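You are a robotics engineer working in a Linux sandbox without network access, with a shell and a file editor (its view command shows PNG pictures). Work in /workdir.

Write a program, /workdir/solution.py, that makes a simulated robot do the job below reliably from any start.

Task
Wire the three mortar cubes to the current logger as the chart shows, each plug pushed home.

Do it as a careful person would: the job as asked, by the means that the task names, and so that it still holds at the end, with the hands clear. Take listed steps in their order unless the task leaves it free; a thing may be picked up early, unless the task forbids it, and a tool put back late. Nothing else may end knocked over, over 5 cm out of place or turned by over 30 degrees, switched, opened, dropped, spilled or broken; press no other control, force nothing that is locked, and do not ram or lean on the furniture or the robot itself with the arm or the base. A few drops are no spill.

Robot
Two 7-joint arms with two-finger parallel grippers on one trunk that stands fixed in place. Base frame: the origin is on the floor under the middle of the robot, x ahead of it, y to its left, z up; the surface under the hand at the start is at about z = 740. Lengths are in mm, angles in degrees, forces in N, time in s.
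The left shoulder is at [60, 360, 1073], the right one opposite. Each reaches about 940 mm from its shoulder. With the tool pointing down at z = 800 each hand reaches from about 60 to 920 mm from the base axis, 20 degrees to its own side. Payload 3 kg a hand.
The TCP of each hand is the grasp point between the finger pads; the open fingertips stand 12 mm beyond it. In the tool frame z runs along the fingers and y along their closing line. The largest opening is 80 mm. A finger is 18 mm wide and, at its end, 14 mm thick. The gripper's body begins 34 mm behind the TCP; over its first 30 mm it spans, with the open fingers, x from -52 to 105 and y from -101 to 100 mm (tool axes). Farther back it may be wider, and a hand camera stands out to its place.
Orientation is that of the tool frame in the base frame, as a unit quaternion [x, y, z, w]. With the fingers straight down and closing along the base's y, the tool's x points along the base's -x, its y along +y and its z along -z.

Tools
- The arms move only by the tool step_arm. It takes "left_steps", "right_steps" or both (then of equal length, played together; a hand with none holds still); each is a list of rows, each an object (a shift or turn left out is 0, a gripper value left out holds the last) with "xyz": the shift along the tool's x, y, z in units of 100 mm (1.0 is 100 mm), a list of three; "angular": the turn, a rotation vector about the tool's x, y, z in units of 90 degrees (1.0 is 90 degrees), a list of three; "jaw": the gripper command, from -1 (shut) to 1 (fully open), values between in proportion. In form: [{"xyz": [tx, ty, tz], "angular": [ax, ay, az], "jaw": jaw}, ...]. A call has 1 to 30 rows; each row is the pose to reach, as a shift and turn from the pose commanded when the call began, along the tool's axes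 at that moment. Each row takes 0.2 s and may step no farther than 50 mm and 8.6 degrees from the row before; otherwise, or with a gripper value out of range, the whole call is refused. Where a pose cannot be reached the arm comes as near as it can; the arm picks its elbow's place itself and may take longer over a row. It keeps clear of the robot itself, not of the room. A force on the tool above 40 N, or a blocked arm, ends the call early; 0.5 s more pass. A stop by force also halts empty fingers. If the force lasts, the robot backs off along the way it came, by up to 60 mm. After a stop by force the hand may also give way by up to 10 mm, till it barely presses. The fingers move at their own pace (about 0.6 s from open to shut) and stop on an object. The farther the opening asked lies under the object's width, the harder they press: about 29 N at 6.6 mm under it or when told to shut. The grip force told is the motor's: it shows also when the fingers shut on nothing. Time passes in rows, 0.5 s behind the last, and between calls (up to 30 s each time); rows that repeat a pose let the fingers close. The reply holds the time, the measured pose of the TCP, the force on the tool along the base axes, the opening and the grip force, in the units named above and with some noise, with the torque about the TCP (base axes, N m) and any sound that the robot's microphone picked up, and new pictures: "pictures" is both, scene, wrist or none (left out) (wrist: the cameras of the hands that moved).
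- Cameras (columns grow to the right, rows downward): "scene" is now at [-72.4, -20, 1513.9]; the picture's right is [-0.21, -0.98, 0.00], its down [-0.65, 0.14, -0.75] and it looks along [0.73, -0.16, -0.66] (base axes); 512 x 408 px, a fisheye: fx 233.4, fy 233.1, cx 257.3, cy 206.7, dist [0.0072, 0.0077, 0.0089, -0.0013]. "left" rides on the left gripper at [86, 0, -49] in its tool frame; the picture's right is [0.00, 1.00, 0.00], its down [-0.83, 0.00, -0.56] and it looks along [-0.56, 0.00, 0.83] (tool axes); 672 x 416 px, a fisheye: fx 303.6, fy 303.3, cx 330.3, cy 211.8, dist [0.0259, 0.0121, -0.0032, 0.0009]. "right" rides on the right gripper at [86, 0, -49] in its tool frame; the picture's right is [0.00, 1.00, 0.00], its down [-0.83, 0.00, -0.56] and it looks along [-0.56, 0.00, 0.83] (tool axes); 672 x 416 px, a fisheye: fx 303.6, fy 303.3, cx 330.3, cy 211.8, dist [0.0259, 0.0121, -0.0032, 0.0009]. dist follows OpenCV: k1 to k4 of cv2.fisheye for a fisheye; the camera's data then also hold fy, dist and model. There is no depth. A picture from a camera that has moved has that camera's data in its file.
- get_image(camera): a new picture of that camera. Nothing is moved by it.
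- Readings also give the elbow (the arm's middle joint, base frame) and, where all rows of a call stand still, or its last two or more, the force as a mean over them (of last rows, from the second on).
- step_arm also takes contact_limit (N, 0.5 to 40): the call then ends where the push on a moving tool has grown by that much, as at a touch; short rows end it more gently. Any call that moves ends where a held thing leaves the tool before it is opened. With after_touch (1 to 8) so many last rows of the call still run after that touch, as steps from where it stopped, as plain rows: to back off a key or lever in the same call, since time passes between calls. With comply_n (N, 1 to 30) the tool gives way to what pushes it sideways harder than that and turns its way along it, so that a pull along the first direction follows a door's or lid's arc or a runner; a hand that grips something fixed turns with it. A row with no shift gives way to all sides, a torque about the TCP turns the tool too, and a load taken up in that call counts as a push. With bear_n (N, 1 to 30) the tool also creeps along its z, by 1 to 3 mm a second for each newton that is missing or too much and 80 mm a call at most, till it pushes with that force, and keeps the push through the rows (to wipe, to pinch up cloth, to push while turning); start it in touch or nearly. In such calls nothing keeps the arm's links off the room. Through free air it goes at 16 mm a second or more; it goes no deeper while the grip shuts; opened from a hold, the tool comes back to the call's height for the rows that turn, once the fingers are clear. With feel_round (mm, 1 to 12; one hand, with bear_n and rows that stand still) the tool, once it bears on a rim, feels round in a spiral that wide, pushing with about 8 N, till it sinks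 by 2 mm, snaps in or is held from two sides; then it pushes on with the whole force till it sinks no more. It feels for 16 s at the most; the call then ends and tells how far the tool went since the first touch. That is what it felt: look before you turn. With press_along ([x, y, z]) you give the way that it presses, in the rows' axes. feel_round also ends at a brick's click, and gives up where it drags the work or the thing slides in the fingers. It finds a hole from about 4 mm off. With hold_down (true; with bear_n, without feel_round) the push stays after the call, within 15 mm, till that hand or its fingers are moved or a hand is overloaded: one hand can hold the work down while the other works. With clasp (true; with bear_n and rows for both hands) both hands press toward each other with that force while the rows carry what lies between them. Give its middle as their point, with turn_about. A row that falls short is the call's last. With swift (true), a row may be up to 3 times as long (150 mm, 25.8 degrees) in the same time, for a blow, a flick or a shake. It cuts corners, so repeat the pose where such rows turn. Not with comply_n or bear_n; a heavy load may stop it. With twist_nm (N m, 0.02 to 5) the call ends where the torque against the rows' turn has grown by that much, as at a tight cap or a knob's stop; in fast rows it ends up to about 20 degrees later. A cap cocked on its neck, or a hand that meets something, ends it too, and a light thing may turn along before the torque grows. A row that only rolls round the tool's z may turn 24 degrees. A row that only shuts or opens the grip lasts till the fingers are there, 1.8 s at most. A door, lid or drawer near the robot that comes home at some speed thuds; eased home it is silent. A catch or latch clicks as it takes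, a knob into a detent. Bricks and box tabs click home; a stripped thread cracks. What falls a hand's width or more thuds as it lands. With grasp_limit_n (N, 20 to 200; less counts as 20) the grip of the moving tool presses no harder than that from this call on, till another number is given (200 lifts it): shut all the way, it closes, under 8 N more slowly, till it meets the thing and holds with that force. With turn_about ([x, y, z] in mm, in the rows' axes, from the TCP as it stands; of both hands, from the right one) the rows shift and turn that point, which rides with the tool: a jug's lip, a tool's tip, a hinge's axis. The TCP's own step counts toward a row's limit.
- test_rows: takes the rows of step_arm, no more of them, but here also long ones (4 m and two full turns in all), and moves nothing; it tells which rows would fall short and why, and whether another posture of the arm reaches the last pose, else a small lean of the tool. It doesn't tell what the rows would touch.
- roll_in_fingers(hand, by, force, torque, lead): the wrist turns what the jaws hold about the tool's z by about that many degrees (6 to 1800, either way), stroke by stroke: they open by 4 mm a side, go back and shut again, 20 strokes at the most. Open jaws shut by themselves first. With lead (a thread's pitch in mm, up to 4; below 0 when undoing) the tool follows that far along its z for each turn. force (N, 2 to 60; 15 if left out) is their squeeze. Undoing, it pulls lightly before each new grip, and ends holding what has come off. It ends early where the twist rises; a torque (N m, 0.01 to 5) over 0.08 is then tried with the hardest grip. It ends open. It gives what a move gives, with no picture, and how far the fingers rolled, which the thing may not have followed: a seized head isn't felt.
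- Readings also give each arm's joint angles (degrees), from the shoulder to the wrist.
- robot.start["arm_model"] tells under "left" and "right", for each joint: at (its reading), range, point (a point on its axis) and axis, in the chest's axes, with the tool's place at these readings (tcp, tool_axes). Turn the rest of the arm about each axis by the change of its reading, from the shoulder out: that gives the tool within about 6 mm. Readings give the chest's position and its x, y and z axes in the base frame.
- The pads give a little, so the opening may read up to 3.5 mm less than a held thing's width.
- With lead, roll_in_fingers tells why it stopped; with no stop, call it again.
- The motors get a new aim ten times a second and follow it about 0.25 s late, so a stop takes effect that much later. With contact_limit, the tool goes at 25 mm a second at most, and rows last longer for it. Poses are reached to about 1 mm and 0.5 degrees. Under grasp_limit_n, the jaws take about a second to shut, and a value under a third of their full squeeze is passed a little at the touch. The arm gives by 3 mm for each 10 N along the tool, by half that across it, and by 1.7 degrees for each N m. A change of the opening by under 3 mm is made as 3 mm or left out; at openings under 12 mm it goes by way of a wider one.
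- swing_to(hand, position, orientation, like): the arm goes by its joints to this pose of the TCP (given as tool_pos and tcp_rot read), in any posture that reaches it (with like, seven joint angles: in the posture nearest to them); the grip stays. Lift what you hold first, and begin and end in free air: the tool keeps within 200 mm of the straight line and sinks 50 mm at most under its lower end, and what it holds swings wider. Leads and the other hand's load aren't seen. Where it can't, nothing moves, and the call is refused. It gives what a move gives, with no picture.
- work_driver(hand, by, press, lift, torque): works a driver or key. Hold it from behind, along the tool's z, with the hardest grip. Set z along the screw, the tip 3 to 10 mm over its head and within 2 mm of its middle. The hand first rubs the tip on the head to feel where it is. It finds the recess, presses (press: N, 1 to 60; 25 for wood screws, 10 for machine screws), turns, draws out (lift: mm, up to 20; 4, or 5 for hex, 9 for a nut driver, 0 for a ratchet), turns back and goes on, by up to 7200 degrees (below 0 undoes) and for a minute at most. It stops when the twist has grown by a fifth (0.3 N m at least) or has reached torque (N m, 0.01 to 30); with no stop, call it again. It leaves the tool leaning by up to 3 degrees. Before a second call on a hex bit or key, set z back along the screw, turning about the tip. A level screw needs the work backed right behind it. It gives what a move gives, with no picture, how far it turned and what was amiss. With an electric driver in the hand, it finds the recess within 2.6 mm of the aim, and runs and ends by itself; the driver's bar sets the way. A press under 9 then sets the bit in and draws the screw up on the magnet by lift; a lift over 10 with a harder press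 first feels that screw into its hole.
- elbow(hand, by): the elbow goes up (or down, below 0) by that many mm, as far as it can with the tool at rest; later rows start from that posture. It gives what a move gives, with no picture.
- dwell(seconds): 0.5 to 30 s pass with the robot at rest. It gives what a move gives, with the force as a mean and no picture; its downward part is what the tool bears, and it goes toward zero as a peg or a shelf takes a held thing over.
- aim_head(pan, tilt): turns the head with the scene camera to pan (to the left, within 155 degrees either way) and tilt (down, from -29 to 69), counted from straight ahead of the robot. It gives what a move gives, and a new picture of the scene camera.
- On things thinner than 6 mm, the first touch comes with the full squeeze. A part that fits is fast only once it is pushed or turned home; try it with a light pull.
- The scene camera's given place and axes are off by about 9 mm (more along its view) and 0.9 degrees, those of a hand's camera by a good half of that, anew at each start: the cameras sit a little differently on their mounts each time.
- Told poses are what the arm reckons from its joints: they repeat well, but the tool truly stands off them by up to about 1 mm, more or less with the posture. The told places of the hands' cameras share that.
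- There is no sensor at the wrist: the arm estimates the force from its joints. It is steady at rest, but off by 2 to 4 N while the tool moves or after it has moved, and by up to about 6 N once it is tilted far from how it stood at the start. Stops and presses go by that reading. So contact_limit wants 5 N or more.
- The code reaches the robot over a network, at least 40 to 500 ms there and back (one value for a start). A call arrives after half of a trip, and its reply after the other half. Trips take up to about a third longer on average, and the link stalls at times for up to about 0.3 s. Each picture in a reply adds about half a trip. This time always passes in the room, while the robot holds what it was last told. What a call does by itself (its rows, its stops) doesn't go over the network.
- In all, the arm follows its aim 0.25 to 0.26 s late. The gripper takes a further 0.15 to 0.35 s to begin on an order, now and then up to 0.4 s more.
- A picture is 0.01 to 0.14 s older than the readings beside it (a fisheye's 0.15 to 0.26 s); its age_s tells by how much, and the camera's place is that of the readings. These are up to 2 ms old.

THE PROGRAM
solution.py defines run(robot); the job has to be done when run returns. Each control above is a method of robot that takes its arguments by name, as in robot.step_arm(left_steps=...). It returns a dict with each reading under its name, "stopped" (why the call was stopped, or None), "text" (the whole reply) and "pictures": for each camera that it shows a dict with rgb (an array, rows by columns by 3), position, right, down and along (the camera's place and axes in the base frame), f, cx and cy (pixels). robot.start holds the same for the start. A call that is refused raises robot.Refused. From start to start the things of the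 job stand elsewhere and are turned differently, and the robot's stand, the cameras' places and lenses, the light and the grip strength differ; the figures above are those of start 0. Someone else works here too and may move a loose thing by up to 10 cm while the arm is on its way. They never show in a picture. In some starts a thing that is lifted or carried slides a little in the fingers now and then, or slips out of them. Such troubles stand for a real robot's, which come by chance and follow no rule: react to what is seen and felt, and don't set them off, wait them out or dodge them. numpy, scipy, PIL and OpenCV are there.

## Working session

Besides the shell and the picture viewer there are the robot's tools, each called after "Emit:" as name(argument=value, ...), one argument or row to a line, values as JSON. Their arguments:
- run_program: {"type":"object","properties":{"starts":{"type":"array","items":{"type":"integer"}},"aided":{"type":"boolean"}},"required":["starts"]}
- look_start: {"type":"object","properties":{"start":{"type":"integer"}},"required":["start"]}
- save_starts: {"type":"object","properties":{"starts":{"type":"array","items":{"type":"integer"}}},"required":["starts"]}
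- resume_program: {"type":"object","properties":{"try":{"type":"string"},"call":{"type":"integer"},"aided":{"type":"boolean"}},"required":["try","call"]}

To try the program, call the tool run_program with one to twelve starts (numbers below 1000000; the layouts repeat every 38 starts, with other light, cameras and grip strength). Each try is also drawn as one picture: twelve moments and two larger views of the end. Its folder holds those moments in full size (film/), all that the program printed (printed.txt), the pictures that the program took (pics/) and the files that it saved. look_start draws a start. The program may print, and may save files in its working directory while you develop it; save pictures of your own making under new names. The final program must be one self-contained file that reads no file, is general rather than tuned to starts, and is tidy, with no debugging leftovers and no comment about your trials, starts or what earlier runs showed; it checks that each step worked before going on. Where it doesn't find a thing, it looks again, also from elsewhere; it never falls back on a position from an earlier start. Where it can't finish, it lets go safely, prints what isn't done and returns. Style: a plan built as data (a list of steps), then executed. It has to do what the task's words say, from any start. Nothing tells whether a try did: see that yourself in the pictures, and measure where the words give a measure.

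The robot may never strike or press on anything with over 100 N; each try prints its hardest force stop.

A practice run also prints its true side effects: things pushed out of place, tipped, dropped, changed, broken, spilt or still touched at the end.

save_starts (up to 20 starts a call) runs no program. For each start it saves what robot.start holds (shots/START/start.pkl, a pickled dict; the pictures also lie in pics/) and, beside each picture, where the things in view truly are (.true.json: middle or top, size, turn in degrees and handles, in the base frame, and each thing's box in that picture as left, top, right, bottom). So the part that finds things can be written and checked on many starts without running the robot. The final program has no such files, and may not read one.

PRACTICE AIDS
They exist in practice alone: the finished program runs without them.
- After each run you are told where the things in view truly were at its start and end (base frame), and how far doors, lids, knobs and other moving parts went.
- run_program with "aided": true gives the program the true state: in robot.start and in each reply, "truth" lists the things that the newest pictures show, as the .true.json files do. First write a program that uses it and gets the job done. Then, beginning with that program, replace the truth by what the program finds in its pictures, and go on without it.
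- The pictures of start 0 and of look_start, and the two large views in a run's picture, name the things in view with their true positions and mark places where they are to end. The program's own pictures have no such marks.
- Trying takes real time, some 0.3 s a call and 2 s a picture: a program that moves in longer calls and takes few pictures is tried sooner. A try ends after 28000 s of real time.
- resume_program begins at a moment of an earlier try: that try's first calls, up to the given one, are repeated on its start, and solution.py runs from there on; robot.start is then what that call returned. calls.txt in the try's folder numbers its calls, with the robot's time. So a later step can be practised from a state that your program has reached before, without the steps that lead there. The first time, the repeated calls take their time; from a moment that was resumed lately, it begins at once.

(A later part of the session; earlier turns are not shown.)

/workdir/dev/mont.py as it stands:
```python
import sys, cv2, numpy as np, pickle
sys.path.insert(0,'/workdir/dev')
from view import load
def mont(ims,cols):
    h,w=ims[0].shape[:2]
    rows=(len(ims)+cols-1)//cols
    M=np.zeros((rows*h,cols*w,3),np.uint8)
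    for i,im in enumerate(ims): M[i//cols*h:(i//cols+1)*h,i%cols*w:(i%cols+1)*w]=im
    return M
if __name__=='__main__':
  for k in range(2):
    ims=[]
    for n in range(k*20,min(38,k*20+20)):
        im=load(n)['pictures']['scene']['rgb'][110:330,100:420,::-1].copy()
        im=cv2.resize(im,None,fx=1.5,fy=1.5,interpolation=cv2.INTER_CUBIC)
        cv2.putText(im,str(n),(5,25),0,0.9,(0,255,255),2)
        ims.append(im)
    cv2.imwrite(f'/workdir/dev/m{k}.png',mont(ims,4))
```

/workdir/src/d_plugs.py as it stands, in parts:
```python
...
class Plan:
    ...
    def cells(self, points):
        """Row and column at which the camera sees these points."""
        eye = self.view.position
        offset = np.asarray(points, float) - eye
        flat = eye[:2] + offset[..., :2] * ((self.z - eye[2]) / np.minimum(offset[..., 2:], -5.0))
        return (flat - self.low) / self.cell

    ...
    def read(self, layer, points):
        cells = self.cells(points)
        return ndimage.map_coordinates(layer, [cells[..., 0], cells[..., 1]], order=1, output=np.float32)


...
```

```bash
cd /workdir && cat src/d_plugs.py src/f_grips.py
```

```text
# ---------------------------------------------------------------- leads

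COLOURS = ("red", "black")
PLUG_RADIUS = 5.5
PLUG_Z = TABLE_Z + PLUG_RADIUS
BODY_LENGTH = 30.0              # a plug's place is the middle of its body
PIN_LENGTH = 18.0
CONE_LENGTH = 11.0
SEATED = 11.5                   # how far the place of a plug that is home shows before its socket's ring
CABLE_LENGTH = 650.0            # from cone to cone


class Plan:
    """A view laid flat at the height of the plugs, with how red and how black each spot is against the table."""

    def __init__(self, view, low, high, hidden=(), cell=1.0, z=PLUG_Z):
        self.view, self.cell, self.low, self.z = view, cell, np.array(low[:2], float), z
        rows, columns = ((np.array(high[:2]) - self.low) / cell).astype(int)
        self.points = grid((*self.low, z), (cell, 0, 0), (0, cell, 0), rows, columns)
        rgb, seen = view.sample(self.points)
        self.rgb = cv2.GaussianBlur(rgb, (0, 0), 0.5 / cell)
        covered = np.zeros(seen.shape, np.uint8)
        for corners in hidden:
            cv2.fillConvexPoly(covered, cv2.convexHull(self.cells(corners)[:, ::-1].round().astype(np.int32)), 1)
        self.covered = covered
        self.seen = seen & (covered == 0) & ~view.behind_fingers(self.points)
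        coarse = cv2.resize(cv2.GaussianBlur(rgb, (0, 0), 1.5 / cell), None, fx=cell / 2, fy=cell / 2, interpolation=cv2.INTER_AREA)
        level = cv2.morphologyEx(coarse[..., 1], cv2.MORPH_CLOSE, cv2.getStructuringElement(cv2.MORPH_ELLIPSE, (23, 23)))
        level = np.maximum(cv2.resize(cv2.GaussianBlur(level, (0, 0), 1.5), (columns, rows)), 1.0)
        bright = np.percentile(level[self.seen], 80) if self.seen.any() else 255.0
        self.table = self.seen & (level > 0.5 * bright)
        bare = self.table & (self.rgb[..., 1] > 0.9 * level) & (level > 0.8 * bright)
        cast = np.median(self.rgb[bare][:, 0] / self.rgb[bare][:, 1]) if bare.any() else 1.0
        green, red = self.rgb[..., 1] / level, self.rgb[..., 0] / (level * cast)
        reds = np.clip((red - green - 0.1) / 0.38, 0, 1)
        blacks = np.clip((0.76 - red) / 0.4, 0, 1) * np.clip(1.3 - 6 * (red - green), 0, 1)
        self.mask = {"red": reds * self.table, "black": blacks * self.table}
        self.dark = np.maximum(np.clip((0.8 - green) / 0.42, 0, 1), reds) * self.table
        self.bare = (self.table & (self.dark < 0.4)).astype(np.float32)

    def cells(self, points):
        """Row and column at which the camera sees these points."""
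        eye = self.view.position
        offset = np.asarray(points, float) - eye
        flat = eye[:2] + offset[..., :2] * ((self.z - eye[2]) / np.minimum(offset[..., 2:], -5.0))
        return (flat - self.low) / self.cell

    def front_edge(self):
        """The x at which the top begins: the strongest step in shade that runs straight across the plan."""
        shade = ndimage.uniform_filter1d(np.log(self.rgb[:170, :, 1] + 8), 11, axis=0)
        steps = np.where(self.seen[:-12][:158], shade[12:] - shade[:-12], 0.0)
        return float(self.low[0] + self.cell * (np.argmax(np.abs(steps.mean(1))) + 6))

    def cable(self, colour):
        """How much each spot looks like a cable of a colour; one that does not show may be, unless deep in a thing."""
        own, depth = self.mask[colour], self.cell * cv2.distanceTransform(self.covered, cv2.DIST_L2, 3)
        layer = np.clip(1.6 * own + 0.45 * self.dark, 0, 1) * (1 - 0.55 * (own < 0.3 * self.dark))
        return np.where(self.table, layer, 0.55 - depth / 40).astype(np.float32)

    def read(self, layer, points):
        cells = self.cells(points)
        return ndimage.map_coordinates(layer, [cells[..., 0], cells[..., 1]], order=1, output=np.float32)


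def plug_outline(places, axes, eye):
    """Points just inside and just outside the outlines of plugs as seen from eye, and points on their bodies."""
    sight = unit(places - eye)
    side = unit(np.cross(axes, sight))
    along = np.sum(axes * sight, -1, keepdims=True)
    slant = along / np.sqrt(np.maximum(1 - along ** 2, 0.05))
    half, margin = BODY_LENGTH / 2, 1.4
    flank = [(s, sign * PLUG_RADIUS, 0, sign, 0) for s in np.linspace(-half + 2, half - 2, 7) for sign in (-1, 1)]
    cone = [(-half - s, sign * (4.3 - 0.19 * s), 0, sign, 0) for s in (5.0, 7.5, 10.0) for sign in (-1, 1)]
    front = [(half, w, 1, 0, math.sqrt(PLUG_RADIUS ** 2 - w ** 2)) for w in (-4.2, -3.6, -3.0, 3.0, 3.6, 4.2)]
    body = [(s, w, 0, 0, 0) for s in np.linspace(-half + 2, half - 2, 5) for w in (-2.5, 0, 2.5)]
    s, w, out_s, out_w, bulge = np.array(flank + cone + front + body).T
    s = s + bulge * np.abs(slant)
    edge = places[..., None, :] + s[..., None] * axes[..., None, :] + w[:, None] * side[..., None, :]
    outward = ((out_s * np.sqrt(1 + slant ** 2))[..., None] * axes[..., None, :]
               + out_w[:, None] * side[..., None, :]) * margin
    count = len(flank + cone + front)
    return (edge - outward)[..., :count, :], (edge + outward)[..., :count, :], edge[..., count:, :]


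def plug_score(plan, colour, places, axes):
    """How well plugs of a colour with these places and axes fit a plan: about 1 for a free plug."""
    inner, outer, body = plug_outline(places, axes, plan.view.position)
    own = plan.mask[colour]
    edges = plan.read(own, inner) - plan.read(own, outer)
    filled = 0.6 * plan.read(own, body) + 0.4 * plan.read(plan.dark, body)
    return (0.4 * edges[..., :14].mean(-1) + 0.25 * edges[..., 14:20].mean(-1) + 0.35 * edges[..., 20:].mean(-1)
            - 1.5 * (1 - filled.mean(-1)))


def level_axes(yaws):
    yaws = np.radians(yaws)
    return np.stack([np.cos(yaws), np.sin(yaws), np.zeros_like(yaws)], -1)


def refine_plug(plan, colour, place, yaw):
    """Climbs from a rough pose of a lying plug to the one that fits best."""
    moves = np.array(list(itertools.product((-1, 0, 1), repeat=3)), float)
    for size in (1.6, 1.6, 0.8, 0.8, 0.4, 0.4, 0.2):
        places = place + size * (1.5 * moves[:, :1] * heading(yaw) + 0.7 * moves[:, 1:2] * heading(yaw + 90))
        yaws = yaw + 2.5 * size * moves[:, 2]
        scores = plug_score(plan, colour, places, level_axes(yaws))
        best = int(np.argmax(scores))
        place, yaw = places[best], yaws[best]
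    return {"colour": colour, "place": place, "yaw": wrap(yaw), "score": float(scores[best])}


def overlap(a, b):
    """Whether two plug fits lie on the same body."""
    offset = a["place"] - b["place"]
    return any(abs(offset @ heading(p["yaw"])) < 24 and abs(offset @ heading(p["yaw"] + 90)) < 8.5 for p in (a, b))


def distinct(plugs):
    kept = []
    for plug in sorted(plugs, key=lambda p: -p["score"]):
        if not any(overlap(plug, other) for other in kept):
            kept.append(plug)
    return kept


def on_table(plan, plug):
    """Whether the table shows on both sides of a plug, as it does not along its edges."""
    sides = [grid(plug["place"] - 12 * heading(plug["yaw"]) + side * heading(plug["yaw"] + 90), 4 * heading(plug["yaw"]),
                  side / 3 * heading(plug["yaw"] + 90), 7, 6) for side in (-9.0, 9.0)]
    return all(plan.read(plan.bare, points).mean() > 0.1 for points in sides)


def find_plugs(plan, least=0.25):
    """The plugs that lie on the table in a plan."""
    plugs = []
    yaws = np.arange(0.0, 360.0, 10.0)
    for colour in COLOURS:
        thick = cv2.GaussianBlur(plan.mask[colour].astype(np.float32), (0, 0), 3.0 / plan.cell)
        spacing = int(round(2 / plan.cell))
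        seeds = plan.points[::spacing, ::spacing][thick[::spacing, ::spacing] > 0.66]
        if len(seeds) > 1500:
            seeds = seeds[::len(seeds) // 1500 + 1]
        if not len(seeds):
            continue
        scores = plug_score(plan, colour, np.repeat(seeds[:, None], len(yaws), 1),
                            np.repeat(level_axes(yaws)[None], len(seeds), 0))
        tried = []
        for index in np.argsort(-scores, axis=None)[:600]:
            seed, turn = np.unravel_index(index, scores.shape)
            if scores[seed, turn] < least - 0.3 or len(tried) > 40:
                break
            if all(np.linalg.norm(seeds[seed] - place) > 8 or abs(wrap(yaws[turn] - yaw)) > 35 for place, yaw in tried):
                tried.append((seeds[seed], yaws[turn]))
                plugs.append(refine_plug(plan, colour, seeds[seed], yaws[turn]))
    return distinct([plug for plug in plugs if plug["score"] > least and on_table(plan, plug)])


def plug_at(view, thing, index):
    """How well a plug in a socket fits a view, and how far it stands out of its seat."""
    socket, colour = thing.socket(index), COLOURS[index % 2]
    plan = Plan(view, socket[:2] - (110, 80), socket[:2] + (40, 80), cell=0.7, z=socket[2])
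    poses = [(socket - (SEATED + out) * heading(yaw) + aside * heading(yaw + 90), yaw)
             for out, aside, yaw in itertools.product(range(-4, 22, 2), range(-4, 5), thing.yaw + np.arange(-10, 11, 5))]
    places, yaws = (np.array(column) for column in zip(*poses))
    plug = refine_plug(plan, colour, *poses[np.argmax(plug_score(plan, colour, places, level_axes(yaws)))])
    return plug["score"], (socket - plug["place"]) @ heading(thing.yaw) - SEATED


def seated_plugs(view, thing):
    """The plugs at the height of a thing's sockets that point its way, each with the place of its socket."""
    plan = Plan(view, thing.middle[:2] - (150, 250), thing.middle[:2] + (60, 250), cell=0.7, z=thing.middle[2])
    return [dict(plug, socket=plug["place"] + SEATED * heading(plug["yaw"]))
            for plug in find_plugs(plan, 0.5) if abs(wrap(plug["yaw"] - thing.yaw)) < 35]


STRIDE = 4.0                    # of a traced cable


def trace(plan, layer, points, yaws, costs, length, width):
    """Follows cables from some starts by a beam search; gives each stride's points, yaws, costs and forerunners."""
    turns = np.array([-18.0, -10.0, -4.0, 0.0, 4.0, 10.0, 18.0])
    points, yaws, costs = (np.array(column, float) for column in (points, yaws, costs))
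    beams = []
    for _ in range(int(length / STRIDE)):
        before = np.repeat(np.arange(len(points)), len(turns))
        bend = np.tile(turns, len(points))
        yaws = yaws[before] + bend
        points = points[before] + STRIDE * level_axes(yaws)
        costs = costs[before] + (1 - plan.read(layer, points)) + (bend / 16.0) ** 2
        order = np.argsort(costs)
        keys = np.column_stack([points[order, :2] / 1.5, yaws[order] % 360 / 8.0]).round().astype(np.int64)
        kept = order[np.sort(np.unique(keys @ (1 << 24, 1 << 8, 1), return_index=True)[1])[:width]]
        points, yaws, costs = points[kept], yaws[kept], costs[kept]
        beams.append((points, yaws, costs, before[kept]))
    return beams


def tail(plug):
    return plug["place"] - (BODY_LENGTH / 2 + CONE_LENGTH) * heading(plug["yaw"])


def retrace(beams, index):
    """The points and yaws of a traced cable, from one of its last points back to its start."""
    path = []
    for points, yaws, _, before in reversed(beams):
        path.append((points[index], wrap(yaws[index])))
        index = before[index]
    return path


def own_cable(plan, layer, plug, length):
    """Points along a plug's cable as far as it can be told, each with the yaw that leads to the plug."""
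    beams = trace(plan, layer, *cable_start(plan, plug), length + 40, 600)
    path = [(point, wrap(yaw + 180)) for point, yaw in retrace(beams, 0)[::-1][:int(length / STRIDE)]]
    gaps = np.cumsum(plan.read(layer, [point for point, _ in path]) < 0.6)
    return path[:np.sum(gaps < 30)]


def unlikelihood(plan, colour, places, yaws, guesses, avoid):
    """What speaks against plugs in these poses: how they fit the plan, and how far they lie from the guesses."""
    def distance(spots):
        return np.min([np.linalg.norm((places - spot)[:, :2], axis=1) for spot in spots] or [math.inf], 0)

    scores = plug_score(plan, colour, places, level_axes(yaws))
    return np.minimum(distance(guesses) / 8, 15) - 25 * np.maximum(scores, -0.5) + 100 * (distance(avoid) < 20)


def cable_start(plan, end):
    """Where the cable of a plug, seated or lying, begins in a plan, which way it runs, and no cost."""
    if not end["socket"]:
        return [tail(end)], [end["yaw"] + 180], [0.0]
    thing, index = end["socket"]
    points = np.array([thing.point(-BODY_LENGTH - CONE_LENGTH - back, thing.offsets[index]) for back in (0, 5)])
    flat = plan.cells(points) * plan.cell + plan.low
    return [(*flat[0], PLUG_Z)], [yaw_of(flat[1] - flat[0])], [0.0]


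def free_cables(plan, colour, strangers):
    """The cables of a colour in a plan, without those that come from these other plugs, as far as that is sure."""
    cables = plan.cable(colour)
    layer = cables.copy()
    for end in strangers:
        path = retrace(trace(plan, cables, *cable_start(plan, end), 200.0, 300), 0)[10:]
        line = plan.cells([point for point, _ in path])[:, ::-1].round().astype(np.int32)
        cv2.polylines(layer, [line], False, 0.0, int(7 / plan.cell))
    return layer


def loose_starts(plan, plug, avoid):
    """Where the cable of a plug that may be half hidden can begin, which way it then runs, and at what cost."""
    points = plan.points[::2, ::2][plan.dark[::2, ::2] > 0.6]
    points = np.vstack([points[np.linalg.norm(points - plug["seen_at"], axis=1) < 90], plug["seen_at"]])
    places, yaws = np.repeat(points, 36, 0), np.tile(np.arange(0.0, 360.0, 10.0), len(points))
    costs = unlikelihood(plan, plug["colour"], places, yaws, [plug["seen_at"]], avoid)
    return places - (BODY_LENGTH / 2 + CONE_LENGTH) * level_axes(yaws), yaws + 180, costs


def far_end(plan, layer, colour, starts, guesses, avoid):
    """Follows a cable for its whole length to the plug at its other end; gives that plug and the cable from there."""
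    beams, ends = trace(plan, layer, *starts, CABLE_LENGTH + 40, 4000), []
    for count in range(len(beams) - 22, len(beams)):
        points, yaws, costs, _ = beams[count]
        places = points + (BODY_LENGTH / 2 + CONE_LENGTH) * level_axes(yaws)
        costs = costs - 0.1 * count + unlikelihood(plan, colour, places, yaws, guesses, avoid)
        ends.append((costs.min(), count, int(np.argmin(costs))))
    _, count, index = min(ends)
    path = retrace(beams[:count + 1], index)
    place = path[0][0] + (BODY_LENGTH / 2 + CONE_LENGTH) * heading(path[0][1])
    return refine_plug(plan, colour, place, path[0][1]), path[1:int(0.7 * len(path))]


def facing(lead):
    return unit(heading(lead[0]["yaw"]) + heading(lead[1]["yaw"]))


def unlike(a, b):
    """How little two plugs look like the two ends of a folded lead."""
    offset = a["place"] - b["place"]
    return math.hypot(np.linalg.norm(offset) - 40, offset @ facing((a, b)), 0.5 * wrap(a["yaw"] - b["yaw"]))


def folded_leads(plans, plugs):
    """The three leads that plugs of one colour make up; a plug that lies under a cable is sought beside its partner."""
    def misfit(lead):
        return unlike(*lead) / 120 - lead[0]["score"] - lead[1]["score"]

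    beside = [refine_plug(plan, plug["colour"], plug["place"] + side * heading(plug["yaw"] + 90), plug["yaw"])
              for plan in plans for plug in plugs[:6] for side in (-40, 40)]
    beside = distinct([guess for guess in beside if guess["score"] > -0.2 and not any(overlap(guess, plug) for plug in plugs)])
    leads = sorted(itertools.combinations(plugs + beside, 2), key=misfit)[:24]
    options = [some for some in itertools.combinations(leads, 3) if len({id(plug) for lead in some for plug in lead}) == 6]
    return list(min(options, key=lambda some: sum(map(misfit, some)), default=[]))


def apart(a, b):
    return math.hypot(np.linalg.norm((a["place"] - b["place"])[:2]), 0.5 * wrap(a["yaw"] - b["yaw"]))


def chance_of(end, plug):
    """How likely a loose end is to lie as this plug does: most stay put, and those that were stirred go farthest."""
    def density(pose, spread):
        return math.exp(-apart(pose, plug) / spread) / (8 * math.pi * spread ** 3)

    if end["sent"]:
        return 0.1 * density(end, 2.5) + 0.4 * density(end["sent"], 5.0) + 0.5 * density(end["sent"], 50.0)
    still, spread = (0.15, 60.0) if end["stirred"] else (0.7, 25.0)
    return still * density(end, 2.5) + (1 - still) * density(end, spread)


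def follow(ends, plugs):
    """Tells which of the plugs now seen is which loose end; None for an end that does not show."""
    costs = np.full((len(ends), len(plugs) + len(ends)), 12.0)
    for (i, end), (j, plug) in itertools.product(enumerate(ends), enumerate(plugs)):
        gain = 25 * (min(plug["score"], 0.8) - 0.25)
        costs[i, j] = -math.log(chance_of(end, plug)) - gain if end["colour"] == plug["colour"] else 1e3
    return [plugs[j] if j < len(plugs) else None for j in optimize.linear_sum_assignment(costs)[1]]


# ---------------------------------------------------------------- choosing grips

FINGER_LENGTH = 12.0            # beyond the TCP
FINGER_WIDTH = 18.0
FINGER_THICKNESS = 14.0
CABLE = 3.5


def hand_points(opening):
    """Points over the outside of fingers, gripper and camera, in the tool frame."""
    half = opening / 2
    fingers = [(x, side * (half + y), z) for x in (-10, 10) for side in (-1, 1)
               for y, z in ((0, 12), (8, 12), (15, 12), (0, -10), (10, -10), (20, -10), (0, -34), (14, -34), (28, -34))]
    body = [(side * x, y, z) for y in np.linspace(-102, 102, 19) for side in (-1, 1)
            for x, z in ((7, -35), (21, -35), (24, -55), (26, -75), (28, -100))]
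    fittings = [(x, y, z) for y in (-17, -6, 6, 17)
                for x, z in ((-52, -90), (-52, -70), (-52, -49), (-36, -49), (70, -40), (90, -36), (108, -50))]
    return np.array(fingers + body + fittings, float)


def room(things, position, angles, opening):
    """How far a hand in this pose stays from the things."""
    points = position + hand_points(opening) @ tool_axes(*angles).T
    return min(thing.gap(points) for thing in things)


class Grip:
    """Fingers standing on the table about a spot.

    Rise is how far they keep above it as they shut, length how far the spot lies from the plug along its cable."""

    def __init__(self, spot, yaw, tilt, opening, kind="plug", trouble=0.0, rise=0.0, length=0.0):
        self.spot, self.angles, self.opening = np.array(spot, float), (yaw, tilt, 0.0), opening
        self.kind, self.trouble, self.rise, self.length = kind, trouble, rise, length
        lean = math.radians(tilt)
        height = TABLE_Z + FINGER_LENGTH * math.cos(lean) + FINGER_WIDTH / 2 * math.sin(lean)
        back = (height + rise - PLUG_Z) * math.tan(lean)
        self.position = np.array([spot[0], spot[1], height]) - back * heading(yaw)

    def room(self, things):
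        return room(things, self.position, self.angles, self.opening)

    def spare_reach(self, rig, hand):
        return rig.spare_reach(hand, self.position, self.angles)


def patch(spot, yaw, along, across):
    """A grid of points a millimetre apart about a spot, over ranges along and across a yaw."""
    return grid(spot + along[0] * heading(yaw) + across[0] * heading(yaw + 90), heading(yaw), heading(yaw + 90),
                int(along[1] - along[0]) + 1, int(across[1] - across[0]) + 1)


def litter(plan, layer, spot, yaw, along, across):
    """The dark area in square millimetres to the left and to the right of a spot."""
    return np.array([np.sum(plan.read(layer, patch(spot, yaw, along, span)) > 0.55)
                     for span in (across, (-across[1], -across[0]))])


def clutter_about(plan, plug):
    """What lies about a plug, and of that what is as thick as a plug."""
    offset = plan.points - plug["place"]
    along, across = offset @ heading(plug["yaw"]), np.abs(offset @ heading(plug["yaw"] + 90))
    clutter = plan.dark * ~((across < np.where(along < 17, 7.5, 4.5)) & (along > -28) & (along < 35))
    disc = cv2.getStructuringElement(cv2.MORPH_ELLIPSE, (int(7 / plan.cell) | 1,) * 2)
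    return clutter, cv2.morphologyEx(clutter.astype(np.float32), cv2.MORPH_OPEN, disc)


def crossed(plan, plug, clutter, along):
    """How likely it is that a cable lies across this stretch of a plug."""
    other = plan.mask[COLOURS[plug["colour"] == "red"]]
    if litter(plan, other, plug["place"], plug["yaw"], (along[0], min(along[1], 12)), (0, 2)).min() > 3:
        return 1.0
    wider = (along[0] - 4, along[1] + 4)
    own = clutter * (plan.mask[plug["colour"]] > 0.4)
    return 0.6 * (litter(plan, own, plug["place"], plug["yaw"], wider, (8, 10)).min() > 2)


def plug_grips(plan, plug, tilts):
    """The ways to take a lying plug by its body: so that it can be plugged in, or otherwise only to move it."""
    clutter, thick = clutter_about(plan, plug)
    grips = []
    manners = ((0, 22.0), (0, 17.0), (180, 22.0), (150, 32.0), (210, 32.0))
    for along, (turn, opening) in itertools.product((-4.0, -1.0, -7.0, -10.0, 4.0, 10.0), manners):
        spot, yaw = plug["place"] + along * heading(plug["yaw"]), wrap(plug["yaw"] + turn)
        zone = (-10, 10), (5, opening / 2 + FINGER_THICKNESS + 1)
        cables, plugs = (litter(plan, layer, spot, yaw, *zone).sum() for layer in (clutter, thick))
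        trouble = (0.25 * (cables > 4) + 0.003 * cables + min(plugs / 15, 3.5) + 0.01 * abs(along + 4)
                   + 0.01 * abs(22 - opening) + 2.0 * crossed(plan, plug, clutter, (along - 11, along + 11))
                   + 7.0 * max(0.62 - plug["score"], 0.0))
        rise = CABLE + 0.3 if cables > 4 else 0.0
        grips += [Grip(spot, yaw, tilt, opening, "move" if turn or along > 0 else "plug", trouble, rise) for tilt in tilts]
    return grips


def cable_grips(plan, colour, path):
    """The ways to pinch a plug's cable where it shows; the best are near the plug, with nothing else beside it."""
    shown, grips = np.where(plan.table, plan.cable(colour), 0.0), []
    for number, (spot, yaw) in enumerate(path):
        if number % 2 == 0 and plan.read(shown, patch(spot, yaw, (-9, 9), (-2, 2))).max(1).mean() > 0.7:
            between, beside = (litter(plan, plan.dark, spot, yaw, (-11, 11), span).sum() for span in ((0.5, 5.5), (5.5, 22)))
            trouble = STRIDE * number / 130 + max(between - 120, 0) / 20 + beside / 12
            length = BODY_LENGTH / 2 + CONE_LENGTH + STRIDE * (number + 1)
            grips.append(Grip(spot, yaw, 4.0, 15.0, "cable", trouble, length=length))
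    return grips


def rakes(plan, plug, path):
    """Where shut fingers can be set down behind a plug or its cable to draw it away from the things."""
    clutter, thick = clutter_about(plan, plug)
    stations = [(plug["place"] + along * heading(plug["yaw"]), plug["yaw"], 9.5, trouble)
                for along, trouble in ((-12, 0.0), (-22, 0.02), (0, 0.05), (20, 0.5))]
    stations += [(spot, yaw, 5.0, 0.1 + STRIDE * number / 100) for number, (spot, yaw) in enumerate(path[:40]) if number % 2]
    grips = []
    for spot, yaw, clear, trouble in stations:
        slant = abs(math.sin(math.radians(yaw)))
        if slant > 0.55:
            behind = spot + (FINGER_WIDTH / 2 + (clear + FINGER_THICKNESS * math.sqrt(1 - slant ** 2)) / slant, 0, 0)
            trouble += min(litter(plan, clutter, behind, 0.0, (-9, 9), (0, 14)).sum() / 100, 0.6)
            trouble += 0.5 * (litter(plan, thick, behind, 0.0, (-70, -9), (0, 20)).sum() > 40)
            grips += [Grip(behind, 0.0, tilt, 0.0, "rake", trouble + tilt / 500) for tilt in (20.0, 30.0)]
    return grips


def bare_share(plans, place, yaw):
    """How much of the table about a plug that lay there would be bare."""
    points = patch(place, yaw, (-42, 40), (-32, 32))[::2, ::2]
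    return np.mean(np.max([plan.read(plan.bare, points) for plan in plans], 0))


# ---------------------------------------------------------------- the plug in the fingers

SHEET = grid((0, -8, -8), (0, 0, 0.5), (0, 0.5, 0), 84, 33)     # across the fingers, in the tool frame
GLINT = 13                      # how many of its columns a gleam on the plug can cover
PROFILE = np.array([(along, 5.1) for along in range(-15, 16, 5)] + [(-19, 3.5), (-22.5, 2.9), (-26, 2.3)])


def held_plug(sheets, eye, colour, tip, tilt):
    """How far a held plug has pitched in the fingers, and how far that has raised the tip of its pin.

    The sheets are what the hand's camera saw between the fingers before several backgrounds."""
    sheets = np.array(sheets)
    red, green = sheets[..., 0], sheets[..., 1]
    if colour == "red":
        own = ndimage.grey_closing(np.clip(((red - green) / (red + green + 0.07) - 0.2) * 8, -1, 1), (1, 1, GLINT)).min(0)
    else:
        own = np.clip((0.5 - sheets.max((0, 3))) * 10, -1, 1)
        own = np.maximum(own, np.minimum(ndimage.grey_closing(own, (1, GLINT)), 0.0))
    own = np.where(np.ptp(sheets, axis=0).max(-1) < 0.1, np.maximum(own, -0.2), own)
    rays = unit(SHEET - eye)
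    past_fingers = eye[2] + rays[..., 2] * (FINGER_WIDTH / 2 - eye[0]) / rays[..., 0] > FINGER_LENGTH + 1
    clear = (np.abs(SHEET[..., 1]) < 3.2) | past_fingers | (colour == "red")
    axis = tool_axes(0, tilt)[0]
    pivot = tip - axis * tip[0] / axis[0]
    aside, fits = unit(np.cross(pivot - eye, (0, 1, 0))), []
    for pitch, shift in itertools.product(np.arange(-36, 37, 1.5), np.arange(-6, 6.1, 0.5)):
        axis = tool_axes(0, tilt + pitch)[0]
        moved = pivot + shift * aside + np.linalg.norm(tip - pivot) * axis
        balls = moved + (PROFILE[:, :1] - BODY_LENGTH / 2 - PIN_LENGTH) * axis - eye
        inside = (PROFILE[:, 1] - np.sqrt(np.sum(balls ** 2, 1) - (rays[clear] @ balls.T) ** 2)).max(1)
        fit = own[clear] @ np.clip(2 * inside + 0.5, 0, 1) - 2.0 * abs(shift) - 0.7 * abs(pitch)
        fits.append((fit, pitch, (tool_axes(0, tilt) @ (moved - tip))[2]))
    return max(fits)[1:]
```

```bash
cd /workdir && cat dev/seek2.py && cat dev/dbg.py && python3 dev/strip.py /tmp/final.py
```

```text
# replays the logged seeks against the truth of the same lead
from lib import *
import re
MODE=os.environ.get('MODE','new'); res=[]; ims=[]
for run in sys.argv[1:]:
    txt=open(f'/workdir/runs/{run}/notes.txt').read()
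    if 'sought' not in txt: continue
    R=Run(run)
    for m in re.finditer(r'plug (\w+) (\d+) .*\n sought \[\s*(\S+)\s+(\S+).* call (\d+)',txt):
        c,i,col=int(m[5]),int(m[2]),m[1]
        if run=='026_start45' and c>310: break
        a=[x for x in R.audit if x['call']<=c][-1]; T=R.things(c); last={}
        for x in R.audit:
            if x['call']<=c:
                for j,e in enumerate(x['ends']):
                    if e['seen']: last[j]=e
        E=[dict(e,socket=e['socket'] and (T[e['socket'][0]],e['socket'][1]),seen_at=last[j]['place']) for j,e in enumerate(a['ends'])]
        for e in E:
            if e['socket']: e['place']=e['socket'][0].socket(e['socket'][1])
        tr=R.L[c-1][2]['truth']; p=E[i^1]; pp=p['place'] if p['socket'] else p['seen_at']
        pairs=[(tr[k+u]['centre'],tr[k+3-u]['centre']) for k in range(len(tr)-2) if tr[k]['name']==col+' lead' and 'plug' in tr[k+1]['name'] and 'plug' in tr[k+2]['name'] for u in (1,2)]
        pairs=[q for q in pairs if np.linalg.norm((q[0]-pp)[:2])<35]
        if not pairs: continue
        goal=np.array(min(pairs,key=lambda q:np.linalg.norm((q[0]-pp)[:2]))[1])
        v=R.views(c)[0]; x=T[0].middle[0]; plan=Plan(v,(x-420,v.position[1]-480),(x+40,v.position[1]+480),[h for t in T for h in t.hulls()])
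        S=[e for j,e in enumerate(E) if j not in(i,i^1) and e['colour']==col and (e['socket'] or e['seen'])]
        taken=[e['place'] for e in S]
        starts=cable_start(plan,p) if p['socket'] else loose_starts(plan,p,taken)
        errs=[np.linalg.norm(np.array([float(m[3]),float(m[4])])-goal[:2])]
        for SS in ([e for e in S if e['socket']],S):
            plug,path=far_end(plan,free_cables(plan,col,SS),col,starts,[E[i]['seen_at']],taken); errs.append(np.linalg.norm((plug['place']-goal)[:2]))
        print(run,c,col,i,'seated' if p['socket'] else 'loose','goal',goal,'moved',round(np.linalg.norm((goal-E[i]['seen_at'])[:2])),'err run/seated/all',np.round(errs),flush=True)

import pickle, sys, time, traceback
_call = Rig.call
LOG = []
AUDIT = []
_LOGFILE = open('log.stream', 'wb')
def _logged(self, name, **kw):
    r = _call(self, name, **kw)
    LOG.append(None)
    pickle.dump((name, kw, r), _LOGFILE); _LOGFILE.flush()
    if r.get('t', 0) > CAP: raise RuntimeError('time cap')
    return r
Rig.call = _logged
def save_log(job=None):
    if job: pickle.dump((job.rig.mount, AUDIT), open('audit.pkl', 'wb'))
    import resource
    note('maxrss MB', resource.getrusage(resource.RUSAGE_SELF).ru_maxrss // 1024)
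np.set_printoptions(precision=1, suppress=True, linewidth=170)
NOTES = open('notes.txt', 'w')
def note(*a):
    print(*[str(x).replace('np.float64','').replace('array','') for x in a], file=NOTES, flush=True)
SCANS = []
def audit_call():
    SCANS.append(len(LOG))
def audit(job):
    AUDIT.append(dict(call=SCANS[-1], things=[dict(vars(t), plugged=list(t.plugged)) for t in job.things],
        ends=[dict(colour=e['colour'], place=e['place'].copy(), yaw=e['yaw'], seen=e['seen'], score=e['score'], socket=e['socket'] and (job.things.index(e['socket'][0]), e['socket'][1])) for e in job.ends]))
    pickle.dump((job.rig.mount, AUDIT), open('audit.pkl', 'wb'))
CAP = 3200
_withdraw, _run = Job.withdraw, run
def withdraw(job):
    if job.leads:
        next(job.table_views())
        audit(job)
    note("end t", job.rig.state["t"])
    _withdraw(job)
Job.withdraw = withdraw
def run(robot):
    try:
        _run(robot)
    except Exception as error:
        note(traceback.format_exc())
        print("ERROR", repr(error)[:100])
    finally:
        save_log()
never used run
1935 lines; longest 137
```

```bash
cd /workdir && grep -c sought runs/02[346]_*/notes.txt; nproc; cat src/c_sockets.py
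```

```text
runs/023_start39/notes.txt:0
runs/023_start41/notes.txt:0
runs/023_start43/notes.txt:0
runs/023_start44/notes.txt:8
runs/023_start46/notes.txt:0
runs/023_start47/notes.txt:9
runs/023_start48/notes.txt:0
runs/023_start54/notes.txt:0
runs/023_start55/notes.txt:0
runs/023_start56/notes.txt:0
runs/023_start58/notes.txt:19
runs/023_start59/notes.txt:1
runs/024_start22/notes.txt:1
runs/024_start23/notes.txt:1
runs/024_start24/notes.txt:2
runs/024_start25/notes.txt:0
runs/024_start26/notes.txt:6
runs/024_start27/notes.txt:0
runs/024_start28/notes.txt:0
runs/024_start29/notes.txt:0
runs/024_start30/notes.txt:0
runs/024_start31/notes.txt:0
runs/024_start32/notes.txt:0
runs/024_start33/notes.txt:0
runs/026_start34/notes.txt:0
runs/026_start35/notes.txt:0
runs/026_start36/notes.txt:0
runs/026_start37/notes.txt:0
runs/026_start38/notes.txt:0
runs/026_start40/notes.txt:2
runs/026_start42/notes.txt:0
runs/026_start45/notes.txt:25
runs/026_start49/notes.txt:0
runs/026_start61/notes.txt:0
runs/026_start62/notes.txt:0
runs/026_start64/notes.txt:1
2

# ---------------------------------------------------------------- sockets

RING_EDGES = (2.2, 4.3, 8.0)    # radii of a socket's hole and of its coloured ring
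PAIR_GAP = 44.0                 # from a red socket to its black neighbour
SOCKET_HEIGHTS = (40.0, 60.0)   # above the table: of the logger, of a cube
LABEL = (55.0, 0.0, 40.0)       # of the white label on a cube: behind, left of and above the middle of its sockets
LABEL_HALF = 18.0


def ring_pattern(radius, blur):
    hole, inner, outer = (0.5 + 0.5 * np.tanh((radius - edge) / blur) for edge in RING_EDGES)
    return hole - inner + outer


def fit_ring(view, centre, yaw=0.0):
    """Fits a socket's ring near a point of an upright face; gives its place, colour and the fit's quality."""
    reach = RING_EDGES[2] + 2.5
    across = heading(yaw + 90)
    corners = view.project([centre + reach * (a * across + b * UP) for a in (-1, 1) for b in (-1, 1)])
    if not view.inside(corners).all():
        return None
    (x0, y0), (x1, y1) = corners.min(0).astype(int), corners.max(0).astype(int) + 1
    pixels = np.stack(np.meshgrid(np.arange(x0, x1 + 1), np.arange(y0, y1 + 1)), -1).reshape(-1, 2)
    pixels = pixels[np.linalg.norm(view.meet(pixels, centre, heading(yaw)) - centre, axis=1) < reach]
    if len(pixels) < 60:
        return None
    colours = view.rgb[pixels[:, 1], pixels[:, 0]].astype(float)
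    rays = view.ray(pixels)

    def radii(p):
        middle, normal = centre + p[0] * across + p[1] * UP, heading(yaw + 10 * p[3])
        hits = view.position + rays * (((middle - view.position) @ normal) / (rays @ normal))[:, None]
        return np.linalg.norm(hits - middle, axis=1) / p[2]

    shade = colours[:, 1] - colours[:, 1].mean()
    shade /= shade.std() + 1e-6

    def misfit(p):
        pattern = ring_pattern(radii(p), 0.2 + abs(p[4]))
        pattern = (pattern - pattern.mean()) / (pattern.std() + 1e-6)
        return np.append(pattern - shade, 0.3 * p[3])

    fit = optimize.least_squares(misfit, [0, 0, 1, 0, 0.6], max_nfev=15, xtol=1e-3, ftol=1e-3)
    radius = radii(fit.x)
    band, around = colours[(radius > 5.0) & (radius < 7.3)], colours[radius > 8.8]
    if min(len(band), len(around)) < 5 or not 0.7 < fit.x[2] < 1.4:
        return None
    tint = np.median(band, 0) / np.maximum(np.median(around, 0), 1)
    middle = centre + fit.x[0] * across + fit.x[1] * UP
    return {"view": view, "pixel": view.project(middle), "red": tint[0] > tint[1] + 0.2,
            "place": view.position + (middle - view.position) / fit.x[2],
            "quality": 1 - np.mean(fit.fun[:-1] ** 2) / 2 if tint[1] < 0.75 else 0.0}


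def find_rings(view):
    """All socket rings in a view, sought on upright planes at a series of distances."""
    template = ring_pattern(np.hypot(*np.mgrid[-10:11, -10:11]), 0.9).astype(np.float32)
    found = []
    for distance in 90.0 * 1.13 ** np.arange(15):
        half = int(1.2 * distance)
        origin = np.array([view.position[0] + distance, view.position[1] + half, TABLE_Z + 95])
        points = grid(origin, -UP, (0, -1, 0), 85, 2 * half)
        colours, seen = view.sample(points)
        score = cv2.matchTemplate(np.ascontiguousarray(colours[..., 1]), template, cv2.TM_CCOEFF_NORMED)
        peaks = (score > 0.55) & (score == ndimage.maximum_filter(score, 11)) & seen[10:-10, 10:-10]
        found += [(score[r, c], points[r + 10, c + 10]) for r, c in zip(*np.nonzero(peaks))]
    rings, tried = [], []
    for _, centre in sorted(found, key=lambda item: -item[0])[:80]:
        pixel = view.project(centre)
        if all(np.linalg.norm(pixel - other) > 5 for other in tried):
            tried.append(pixel)
            ring = fit_ring(view, centre)
            if ring and ring["quality"] > 0.8:
                rings.append(ring)
    return rings


def ring_pairs(rings):
    """Red rings with their black neighbours, placed by the gap between them and by their being level."""
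    pairs = []
    for red, black in itertools.product([r for r in rings if r["red"]], [r for r in rings if not r["red"]]):
        gap = red["place"] - black["place"]
        if abs(gap[1] - PAIR_GAP) < 24 and abs(gap[0]) < 45 and abs(gap[2]) < 24:
            view = red["view"]
            rays = view.ray([red["pixel"], black["pixel"]])
            spots = rays / -rays[:, 2:]
            places = view.position + spots * PAIR_GAP / np.linalg.norm(spots[0] - spots[1])
            if 22 < places[0, 2] - TABLE_Z < 78 and abs(wrap(yaw_of(places[0] - places[1]) - 90)) < 55:
                pairs.append({"rings": (red, black), "places": places})
    return pairs


def pair_groups(views):
    """The sightings of each pair of sockets, from left to right, with the nearest sighting first."""
    pairs = [pair for view in views for pair in ring_pairs(view.rings)]
    groups = []
    for pair in sorted(pairs, key=lambda p: np.linalg.norm(p["places"][0] - p["rings"][0]["view"].position)):
        near = [g for g in groups if (np.abs((g[0]["places"] - pair["places"]).mean(0)) < (45, 35, 30)).all()]
        if near:
            near[0].append(pair)
        else:
            groups.append([pair])
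    return sorted(groups, key=lambda group: -group[0]["places"][0, 1])


def adjust(tracks, places, mounts, height_spread):
    """Fits the rings' places and both cameras' seats to all sightings; each view may be off a little."""
    views = list({id(ring["view"]): ring["view"] for track in tracks for ring in track}.values())
    seen = [[(i, ring["pixel"]) for i, track in enumerate(tracks) for ring in track if ring["view"] is view]
            for view in views]
    seen = [(np.array([i for i, _ in some]), np.array([pixel for _, pixel in some])) for some in seen]
    seat_spread = np.array([4.0] * 3 + [0.007] * 3)
    view_spread = np.array([0.25] * 3 + [0.0006] * 3)
    size = 3 * len(tracks)

    def misfit(x):
        points, seats, slips = x[:size].reshape(-1, 3), x[size:size + 12].reshape(2, 6), x[size + 12:].reshape(-1, 6)
        errors = []
        for view, (numbers, pixels), slip in zip(views, seen, slips):
            view.seat(seats[HANDS.index(view.hand)] * seat_spread + slip * view_spread)
            error = (view.project(points[numbers]) - pixels) / 0.2
            errors.append((error / (1 + np.sum(error ** 2, 1, keepdims=True) / 9) ** 0.25).ravel())
        return np.concatenate(errors + [x[size:], (points[:, 2] - places[:, 2]) / height_spread])

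    start = np.concatenate([np.ravel(places)] + [mounts[hand] / seat_spread for hand in HANDS]
                           + [np.zeros(6 * len(views))])
    x = optimize.least_squares(misfit, start, max_nfev=25, ftol=1e-4).x
    misfit(x)
    return x[:size].reshape(-1, 3), dict(zip(HANDS, x[size:size + 12].reshape(2, 6) * seat_spread))


def fit_label(view, place, yaws, reach, cell, others=()):
    """The best fit of a cube's square label near a place and away from others: its quality, middle and yaw."""
    span = np.arange(-LABEL_HALF - 5, LABEL_HALF + 5.1, cell)
    radius = np.maximum(*np.abs(np.meshgrid(span, span))).astype(np.float32)
    template, border = np.tanh(LABEL_HALF - radius), (radius > LABEL_HALF - 4.5).astype(np.float32)
    size, half, fits = len(span) + 2 * int(reach / cell), len(span) // 2, []
    for yaw in yaws:
        ahead, left = cell * heading(yaw), cell * heading(yaw + 90)
        points = grid(place - (size // 2) * (ahead + left), ahead, left, size, size)
        colours, seen = view.sample(points)
        score = cv2.matchTemplate(np.ascontiguousarray(colours[..., 1]), template, cv2.TM_CCOEFF_NORMED, mask=border)
        for other in others:
            seen &= np.linalg.norm(points - other, axis=-1) > 55
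        score = np.nan_to_num(score, posinf=0.0) * seen[half:-half, half:-half]
        row, column = np.unravel_index(np.argmax(score), score.shape)
        fits.append((float(score[row, column]), points[row + half, column + half], yaw))
    return max(fits, key=lambda fit: fit[0])


class Thing:
    """A cube or the logger, known by its row of sockets: red, black, red and so on from the left."""

    def __init__(self, places):
        self.middle = places.mean(0)
        self.yaw = yaw_of(places[0] - places[-1]) - 90
        self.first_middle, self.first_yaw = self.middle, self.yaw
        self.offsets = (places - self.middle) @ heading(self.yaw + 90)
        self.plugged = [False] * len(places)
        self.is_logger = len(places) > 2
        self.name = "the logger" if self.is_logger else "a cube"
        self.channels = ()          # the names of the logger's pairs of sockets
        self.backed = False         # whether it has been pushed against the rail

    def point(self, depth, left, up=0.0):
        return self.middle + depth * heading(self.yaw) + left * heading(self.yaw + 90) + up * UP

    def socket(self, index):
        return self.point(0.0, self.offsets[index])

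    def socket_name(self, index):
        return f"channel {self.channels[index // 2]} of the logger" if self.is_logger else self.name

    def blocks(self):
        """The room that the thing and its plugs take: (near, far, right, left, top) about its face."""
        cube = [(0, 25, -41, 41, 95), (25, 125, -50, 50, 100), (60, 100, -36, 36, 130)]
        body = [(0, 120, -144, 144, 80)] if self.is_logger else cube
        top = self.middle[2] - TABLE_Z + PLUG_RADIUS
        return body + [(-45, 0, left - 6, left + 6, top) for left, used in zip(self.offsets, self.plugged) if used]

    def hulls(self):
        """The corners of what hides the table from a camera."""
        return [np.array([self.point(a, b, TABLE_Z + c - self.middle[2]) for a in (near - 2, far + 300 * (near >= 0))
                          for b in (right - 1, left + 1) for c in (0 if near >= 0 else top - 12, top)])
                for near, far, right, left, top in self.blocks()]

    def gap(self, points):
        """How far points, or the nearest of them, stay from the thing."""
        depth, side = (points - self.middle) @ heading(self.yaw), (points - self.middle) @ heading(self.yaw + 90)
        return min(np.max([near - depth, depth - far, right - side, side - left, points[..., 2] - TABLE_Z - top], 0).min()
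                   for near, far, right, left, top in self.blocks())

    def ring_shows(self, views, index):
        return any(np.linalg.norm(view.project(self.socket(index)) - ring["pixel"]) < 6 for view in views for ring in view.rings)

    def shows(self, views):
        """Whether the views show most of the free sockets, or a cube's label, where they are thought to be."""
        if 2 * sum(self.ring_shows(views, i) for i in self.free()) >= max(len(self.free()), 1):
            return True
        return not self.is_logger and any(fit_label(view, self.point(*LABEL), [self.yaw], 4, 1.0)[0] > 0.64 for view in views)

    def locate(self, views, others, reach, plugs=()):
        """Finds the thing again by its free sockets and by the plugs in it, within reach of where it was.

        Gives the sockets that were seen."""
        taken = [other.socket(i) for other in others for i in range(len(other.offsets))]
        spots = [(plug["socket"], (plug["colour"] == "red", True), 1e-6) for plug in plugs]
        for view in views:
            for ring in view.rings:
                spot = view.meet(ring["pixel"], self.middle, UP)
                ratio = np.linalg.norm(spot - view.position) / np.linalg.norm(ring["place"] - view.position)
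                if abs(ratio - 1) < 0.14 and all(np.linalg.norm(view.project(p) - ring["pixel"]) > 6 for p in taken):
                    spots.append((spot, (ring["red"], False), np.linalg.norm(spot - view.position) ** -2))
        kinds = [(i % 2 == 0, used) for i, used in enumerate(self.plugged)]
        best, least = [], 0.0
        for (anchor, kind, _), i, turn in itertools.product(spots, range(len(kinds)), np.arange(-36, 37, 2.0)):
            across = heading(self.yaw + turn + 90)
            middle = anchor - self.offsets[i] * across
            moved = np.linalg.norm(middle - self.middle)
            if kind == kinds[i] and moved < reach:
                hits = [(j, spot, weight) for j in range(len(kinds)) for spot, other, weight in spots
                        if other == kinds[j] and np.linalg.norm(spot - middle - self.offsets[j] * across) < 5.0]
                cost = moved / 150 + abs(turn) / 90 - len({hit[0] for hit in hits})
                if cost < least:
                    best, least = hits, cost
        if best:
            numbers, places, weights = (np.array(column) for column in zip(*best))
            centre, offset = np.average(places, 0, weights), np.average(self.offsets[numbers], 0, weights)
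            if len(set(numbers)) > 1:
                self.yaw = yaw_of((weights * (self.offsets[numbers] - offset)) @ (places - centre)) - 90
            self.middle = centre - offset * heading(self.yaw + 90)
        return {hit[0] for hit in best}

    def square_up(self, view, others, anchor=None):
        """Takes a cube's turn from the label on its top, about the socket that was seen; gives whether it showed.

        The label alone looks the same after a quarter turn, so the plugs tell which way the cube faces."""
        def settle(yaw):
            self.yaw = yaw
            self.middle = self.middle + pivot - self.point(depth, left, up)
            return sum(plug_at(view, self, i)[0] for i, used in enumerate(self.plugged) if used) - abs(yaw) / 200

        labels = [other.point(*LABEL) for other in others if not other.is_logger]
        reach = 100 if anchor is None else 40
        _, place, yaw = fit_label(view, self.point(*LABEL), self.yaw + np.arange(-42, 43, 7.0), reach, 46 / 30, labels)
        quality, place, yaw = fit_label(view, place, yaw + np.arange(-6, 7.0), 3, 0.5)
        pivot, (depth, left, up) = place, LABEL
        if anchor is not None:
            pivot, depth, left, up = self.socket(anchor), 0.0, self.offsets[anchor], 0.0
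            quality *= abs(np.linalg.norm(place - pivot) - np.linalg.norm(self.point(*LABEL) - pivot)) < 4
            yaw = yaw_of(place - pivot) + math.degrees(math.atan2(left, LABEL[0]))
        note("  label", self.name, round(quality, 2), round(yaw, 1), "was", round(self.yaw, 1))
        if quality > 0.62:
            quarters = [yaw + turn for turn in (-90, 90) if anchor is None and abs(yaw + turn) < 65]
            settle(max([yaw] + quarters, key=settle))
        return quality > 0.62

    def free(self):
        return {i for i, used in enumerate(self.plugged) if not used}

    def askew(self):
        """By how much the thing is turned from midway between how it first stood and square to the rail."""
        return self.yaw - self.first_yaw / 2

    def in_place(self):
        """Whether the leads have not drawn the thing out of its place or turned it askew."""
        return self.middle[0] > self.first_middle[0] - 30 and abs(self.askew()) < 18
```

```bash
cd /workdir/dev && time python3 seek2.py 023_start44 023_start47 023_start58 023_start59 024_start22 024_start23 024_start24 024_start26 026_start40 026_start45 026_start64 2>&1 | tail -70
```

```text
023_start44 248 black 8 loose goal [468. -77. 746.] moved 50 err run/seated/all [402.  25.  25.]
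023_start44 256 black 8 loose goal [468. -77. 746.] moved 50 err run/seated/all [522.  24.  21.]
023_start44 276 black 8 loose goal [468. -77. 746.] moved 50 err run/seated/all [231. 439. 444.]
023_start44 298 black 8 loose goal [468. -77. 746.] moved 50 err run/seated/all [249.  22.  22.]
023_start44 316 black 8 loose goal [468. -77. 746.] moved 50 err run/seated/all [296.  28.  28.]
023_start44 340 black 8 loose goal [468. -77. 746.] moved 50 err run/seated/all [655.  23.  23.]
023_start44 353 black 8 loose goal [468. -77. 746.] moved 50 err run/seated/all [21. 25. 25.]
023_start47 78 black 9 seated goal [353. -20. 726.] moved 43 err run/seated/all [16. 17. 16.]
023_start47 562 red 4 seated goal [681.  68. 746.] moved 9 err run/seated/all [299.  10.  10.]
023_start47 608 red 4 seated goal [681.  68. 746.] moved 273 err run/seated/all [10. 10. 10.]
023_start47 626 red 4 seated goal [681.  68. 746.] moved 273 err run/seated/all [298.  11.  11.]
023_start47 653 red 4 seated goal [681.  68. 746.] moved 273 err run/seated/all [39. 38. 38.]
023_start47 671 red 4 seated goal [681.  68. 746.] moved 273 err run/seated/all [9. 9. 9.]
023_start58 674 red 1 loose goal [692. 202. 800.] moved 284 err run/seated/all [90. 52. 52.]
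024_start23 633 black 7 seated goal [574.  88. 746.] moved 9 err run/seated/all [10. 10. 10.]
024_start24 613 black 10 loose goal [511.  41. 746.] moved 20 err run/seated/all [9. 9. 9.]
024_start24 743 black 11 seated goal [511. -11. 746.] moved 133 err run/seated/all [8. 8. 8.]
024_start26 607 red 0 seated goal [ 686. -241.  746.] moved 13 err run/seated/all [502. 502. 502.]
024_start26 632 red 0 seated goal [ 676. -242.  746.] moved 4 err run/seated/all [11. 11. 11.]
024_start26 665 red 0 seated goal [ 676. -242.  746.] moved 7 err run/seated/all [7. 7. 7.]
026_start40 760 red 1 seated goal [411. 101. 744.] moved 59 err run/seated/all [229. 229. 229.]
026_start40 783 red 1 seated goal [ 633.  243. 1018.] moved 249 err run/seated/all [297. 297. 297.]
026_start45 304 red 5 seated goal [677. -35. 746.] moved 11 err run/seated/all [201. 163. 163.]
real	1m40.034s
user	1m36.882s
sys	0m3.076s
```

```bash
cd /workdir/dev && cat lib.py && python3 - <<'EOF'
s=open('seek2.py').read()
s=s.replace("        if run=='026_start45' and c>310: break\n","        if run=='026_start45' and c>310: break\n        if os.environ.get('ONLY') and str(c) not in os.environ['ONLY'].split(','): continue\n")
s=s.replace("for SS in ([e for e in S if e['socket']],S):","for SS in (S,):")
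s+='''
        im=np.ascontiguousarray(np.clip(plan.rgb*255/np.percentile(plan.rgb,99),0,255).astype(np.uint8))
        for q,_ in path[::3]: cv2.circle(im,tuple(int(t) for t in plan.cells(q)[::-1]),1,(0,255,0),-1)
        cv2.circle(im,tuple(int(t) for t in plan.cells(goal)[::-1]),14,(0,0,255),1)
        cv2.circle(im,tuple(int(t) for t in plan.cells(plug['place'])[::-1]),10,(0,255,255),1)
        cv2.circle(im,tuple(int(t) for t in plan.cells(np.array(starts[0][0]))[::-1]),6,(255,0,255),1)
        ims.append(cv2.resize(im[::-1,::-1],None,fx=1.5,fy=1.5))
if ims: cv2.imwrite('m0.png',np.vstack(ims[:3])[...,::-1])
'''
open('seek3.py','w').write(s)
EOF
ONLY=304,607,760 python3 seek3.py 026_start45 024_start26 026_start40
```

```text
import glob, pickle, sys, time, os
for f in sorted(glob.glob('/workdir/src/*.py')):
    exec(compile(open(f).read(), f, 'exec'))
np.set_printoptions(precision=1, suppress=True, linewidth=170)
sys.path.insert(0,'/workdir/dev')
from mont import mont
def logviews(run):
    L = pickle.load(open(f'/workdir/runs/{run}/log.pkl','rb'))
    return [View(p, h) for n,kw,r in L for h,p in r.get('pictures',{}).items() if h!='scene']
def out(im, name='m0'): cv2.imwrite(f'/workdir/dev/{name}.png', np.clip(im,0,255).astype(np.uint8)[...,::-1] if im.ndim==3 else np.clip(im,0,255).astype(np.uint8))
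def load(run):
    p=f'/workdir/runs/{run}/'
    if os.path.exists(p+'log.pkl'): return pickle.load(open(p+'log.pkl','rb'))
    f=open(p+'log.stream','rb'); L=[]
    try:
        while True: L.append(pickle.load(f))
    except Exception: pass
    return L
def note(*a): pass
import json
class Run:
    """views and things of a run, from its log or its pics"""
    def __init__(s, run):
        s.run=run; s.L=load(run); s.mount,s.audit=pickle.load(open(f'/workdir/runs/{run}/audit.pkl','rb'))
    def things(s, call):
        a=[x for x in s.audit if x['call']<=call][-1]; T=[]
        for d in a['things']:
            t=Thing.__new__(Thing); vars(t).update(d); T.append(t)
        return T
    def views(s, call):
        return [View(p,h,s.mount[h]) for h,p in s.L[call-1][2]['pictures'].items()]
    def plans(s, call):
        T=s.things(call); x=T[0].middle[0]
        return [Plan(v,(x-390,v.position[1]-330),(x+40,v.position[1]+330),[h for t in T for h in t.hulls()]) for v in s.views(call)]
026_start45 304 red 5 seated goal [677. -35. 746.] moved 11 err run/seated/all [201. 163.]
024_start26 607 red 0 seated goal [ 686. -241.  746.] moved 13 err run/seated/all [502. 502.]
026_start40 760 red 1 seated goal [411. 101. 744.] moved 59 err run/seated/all [229. 229.]
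```

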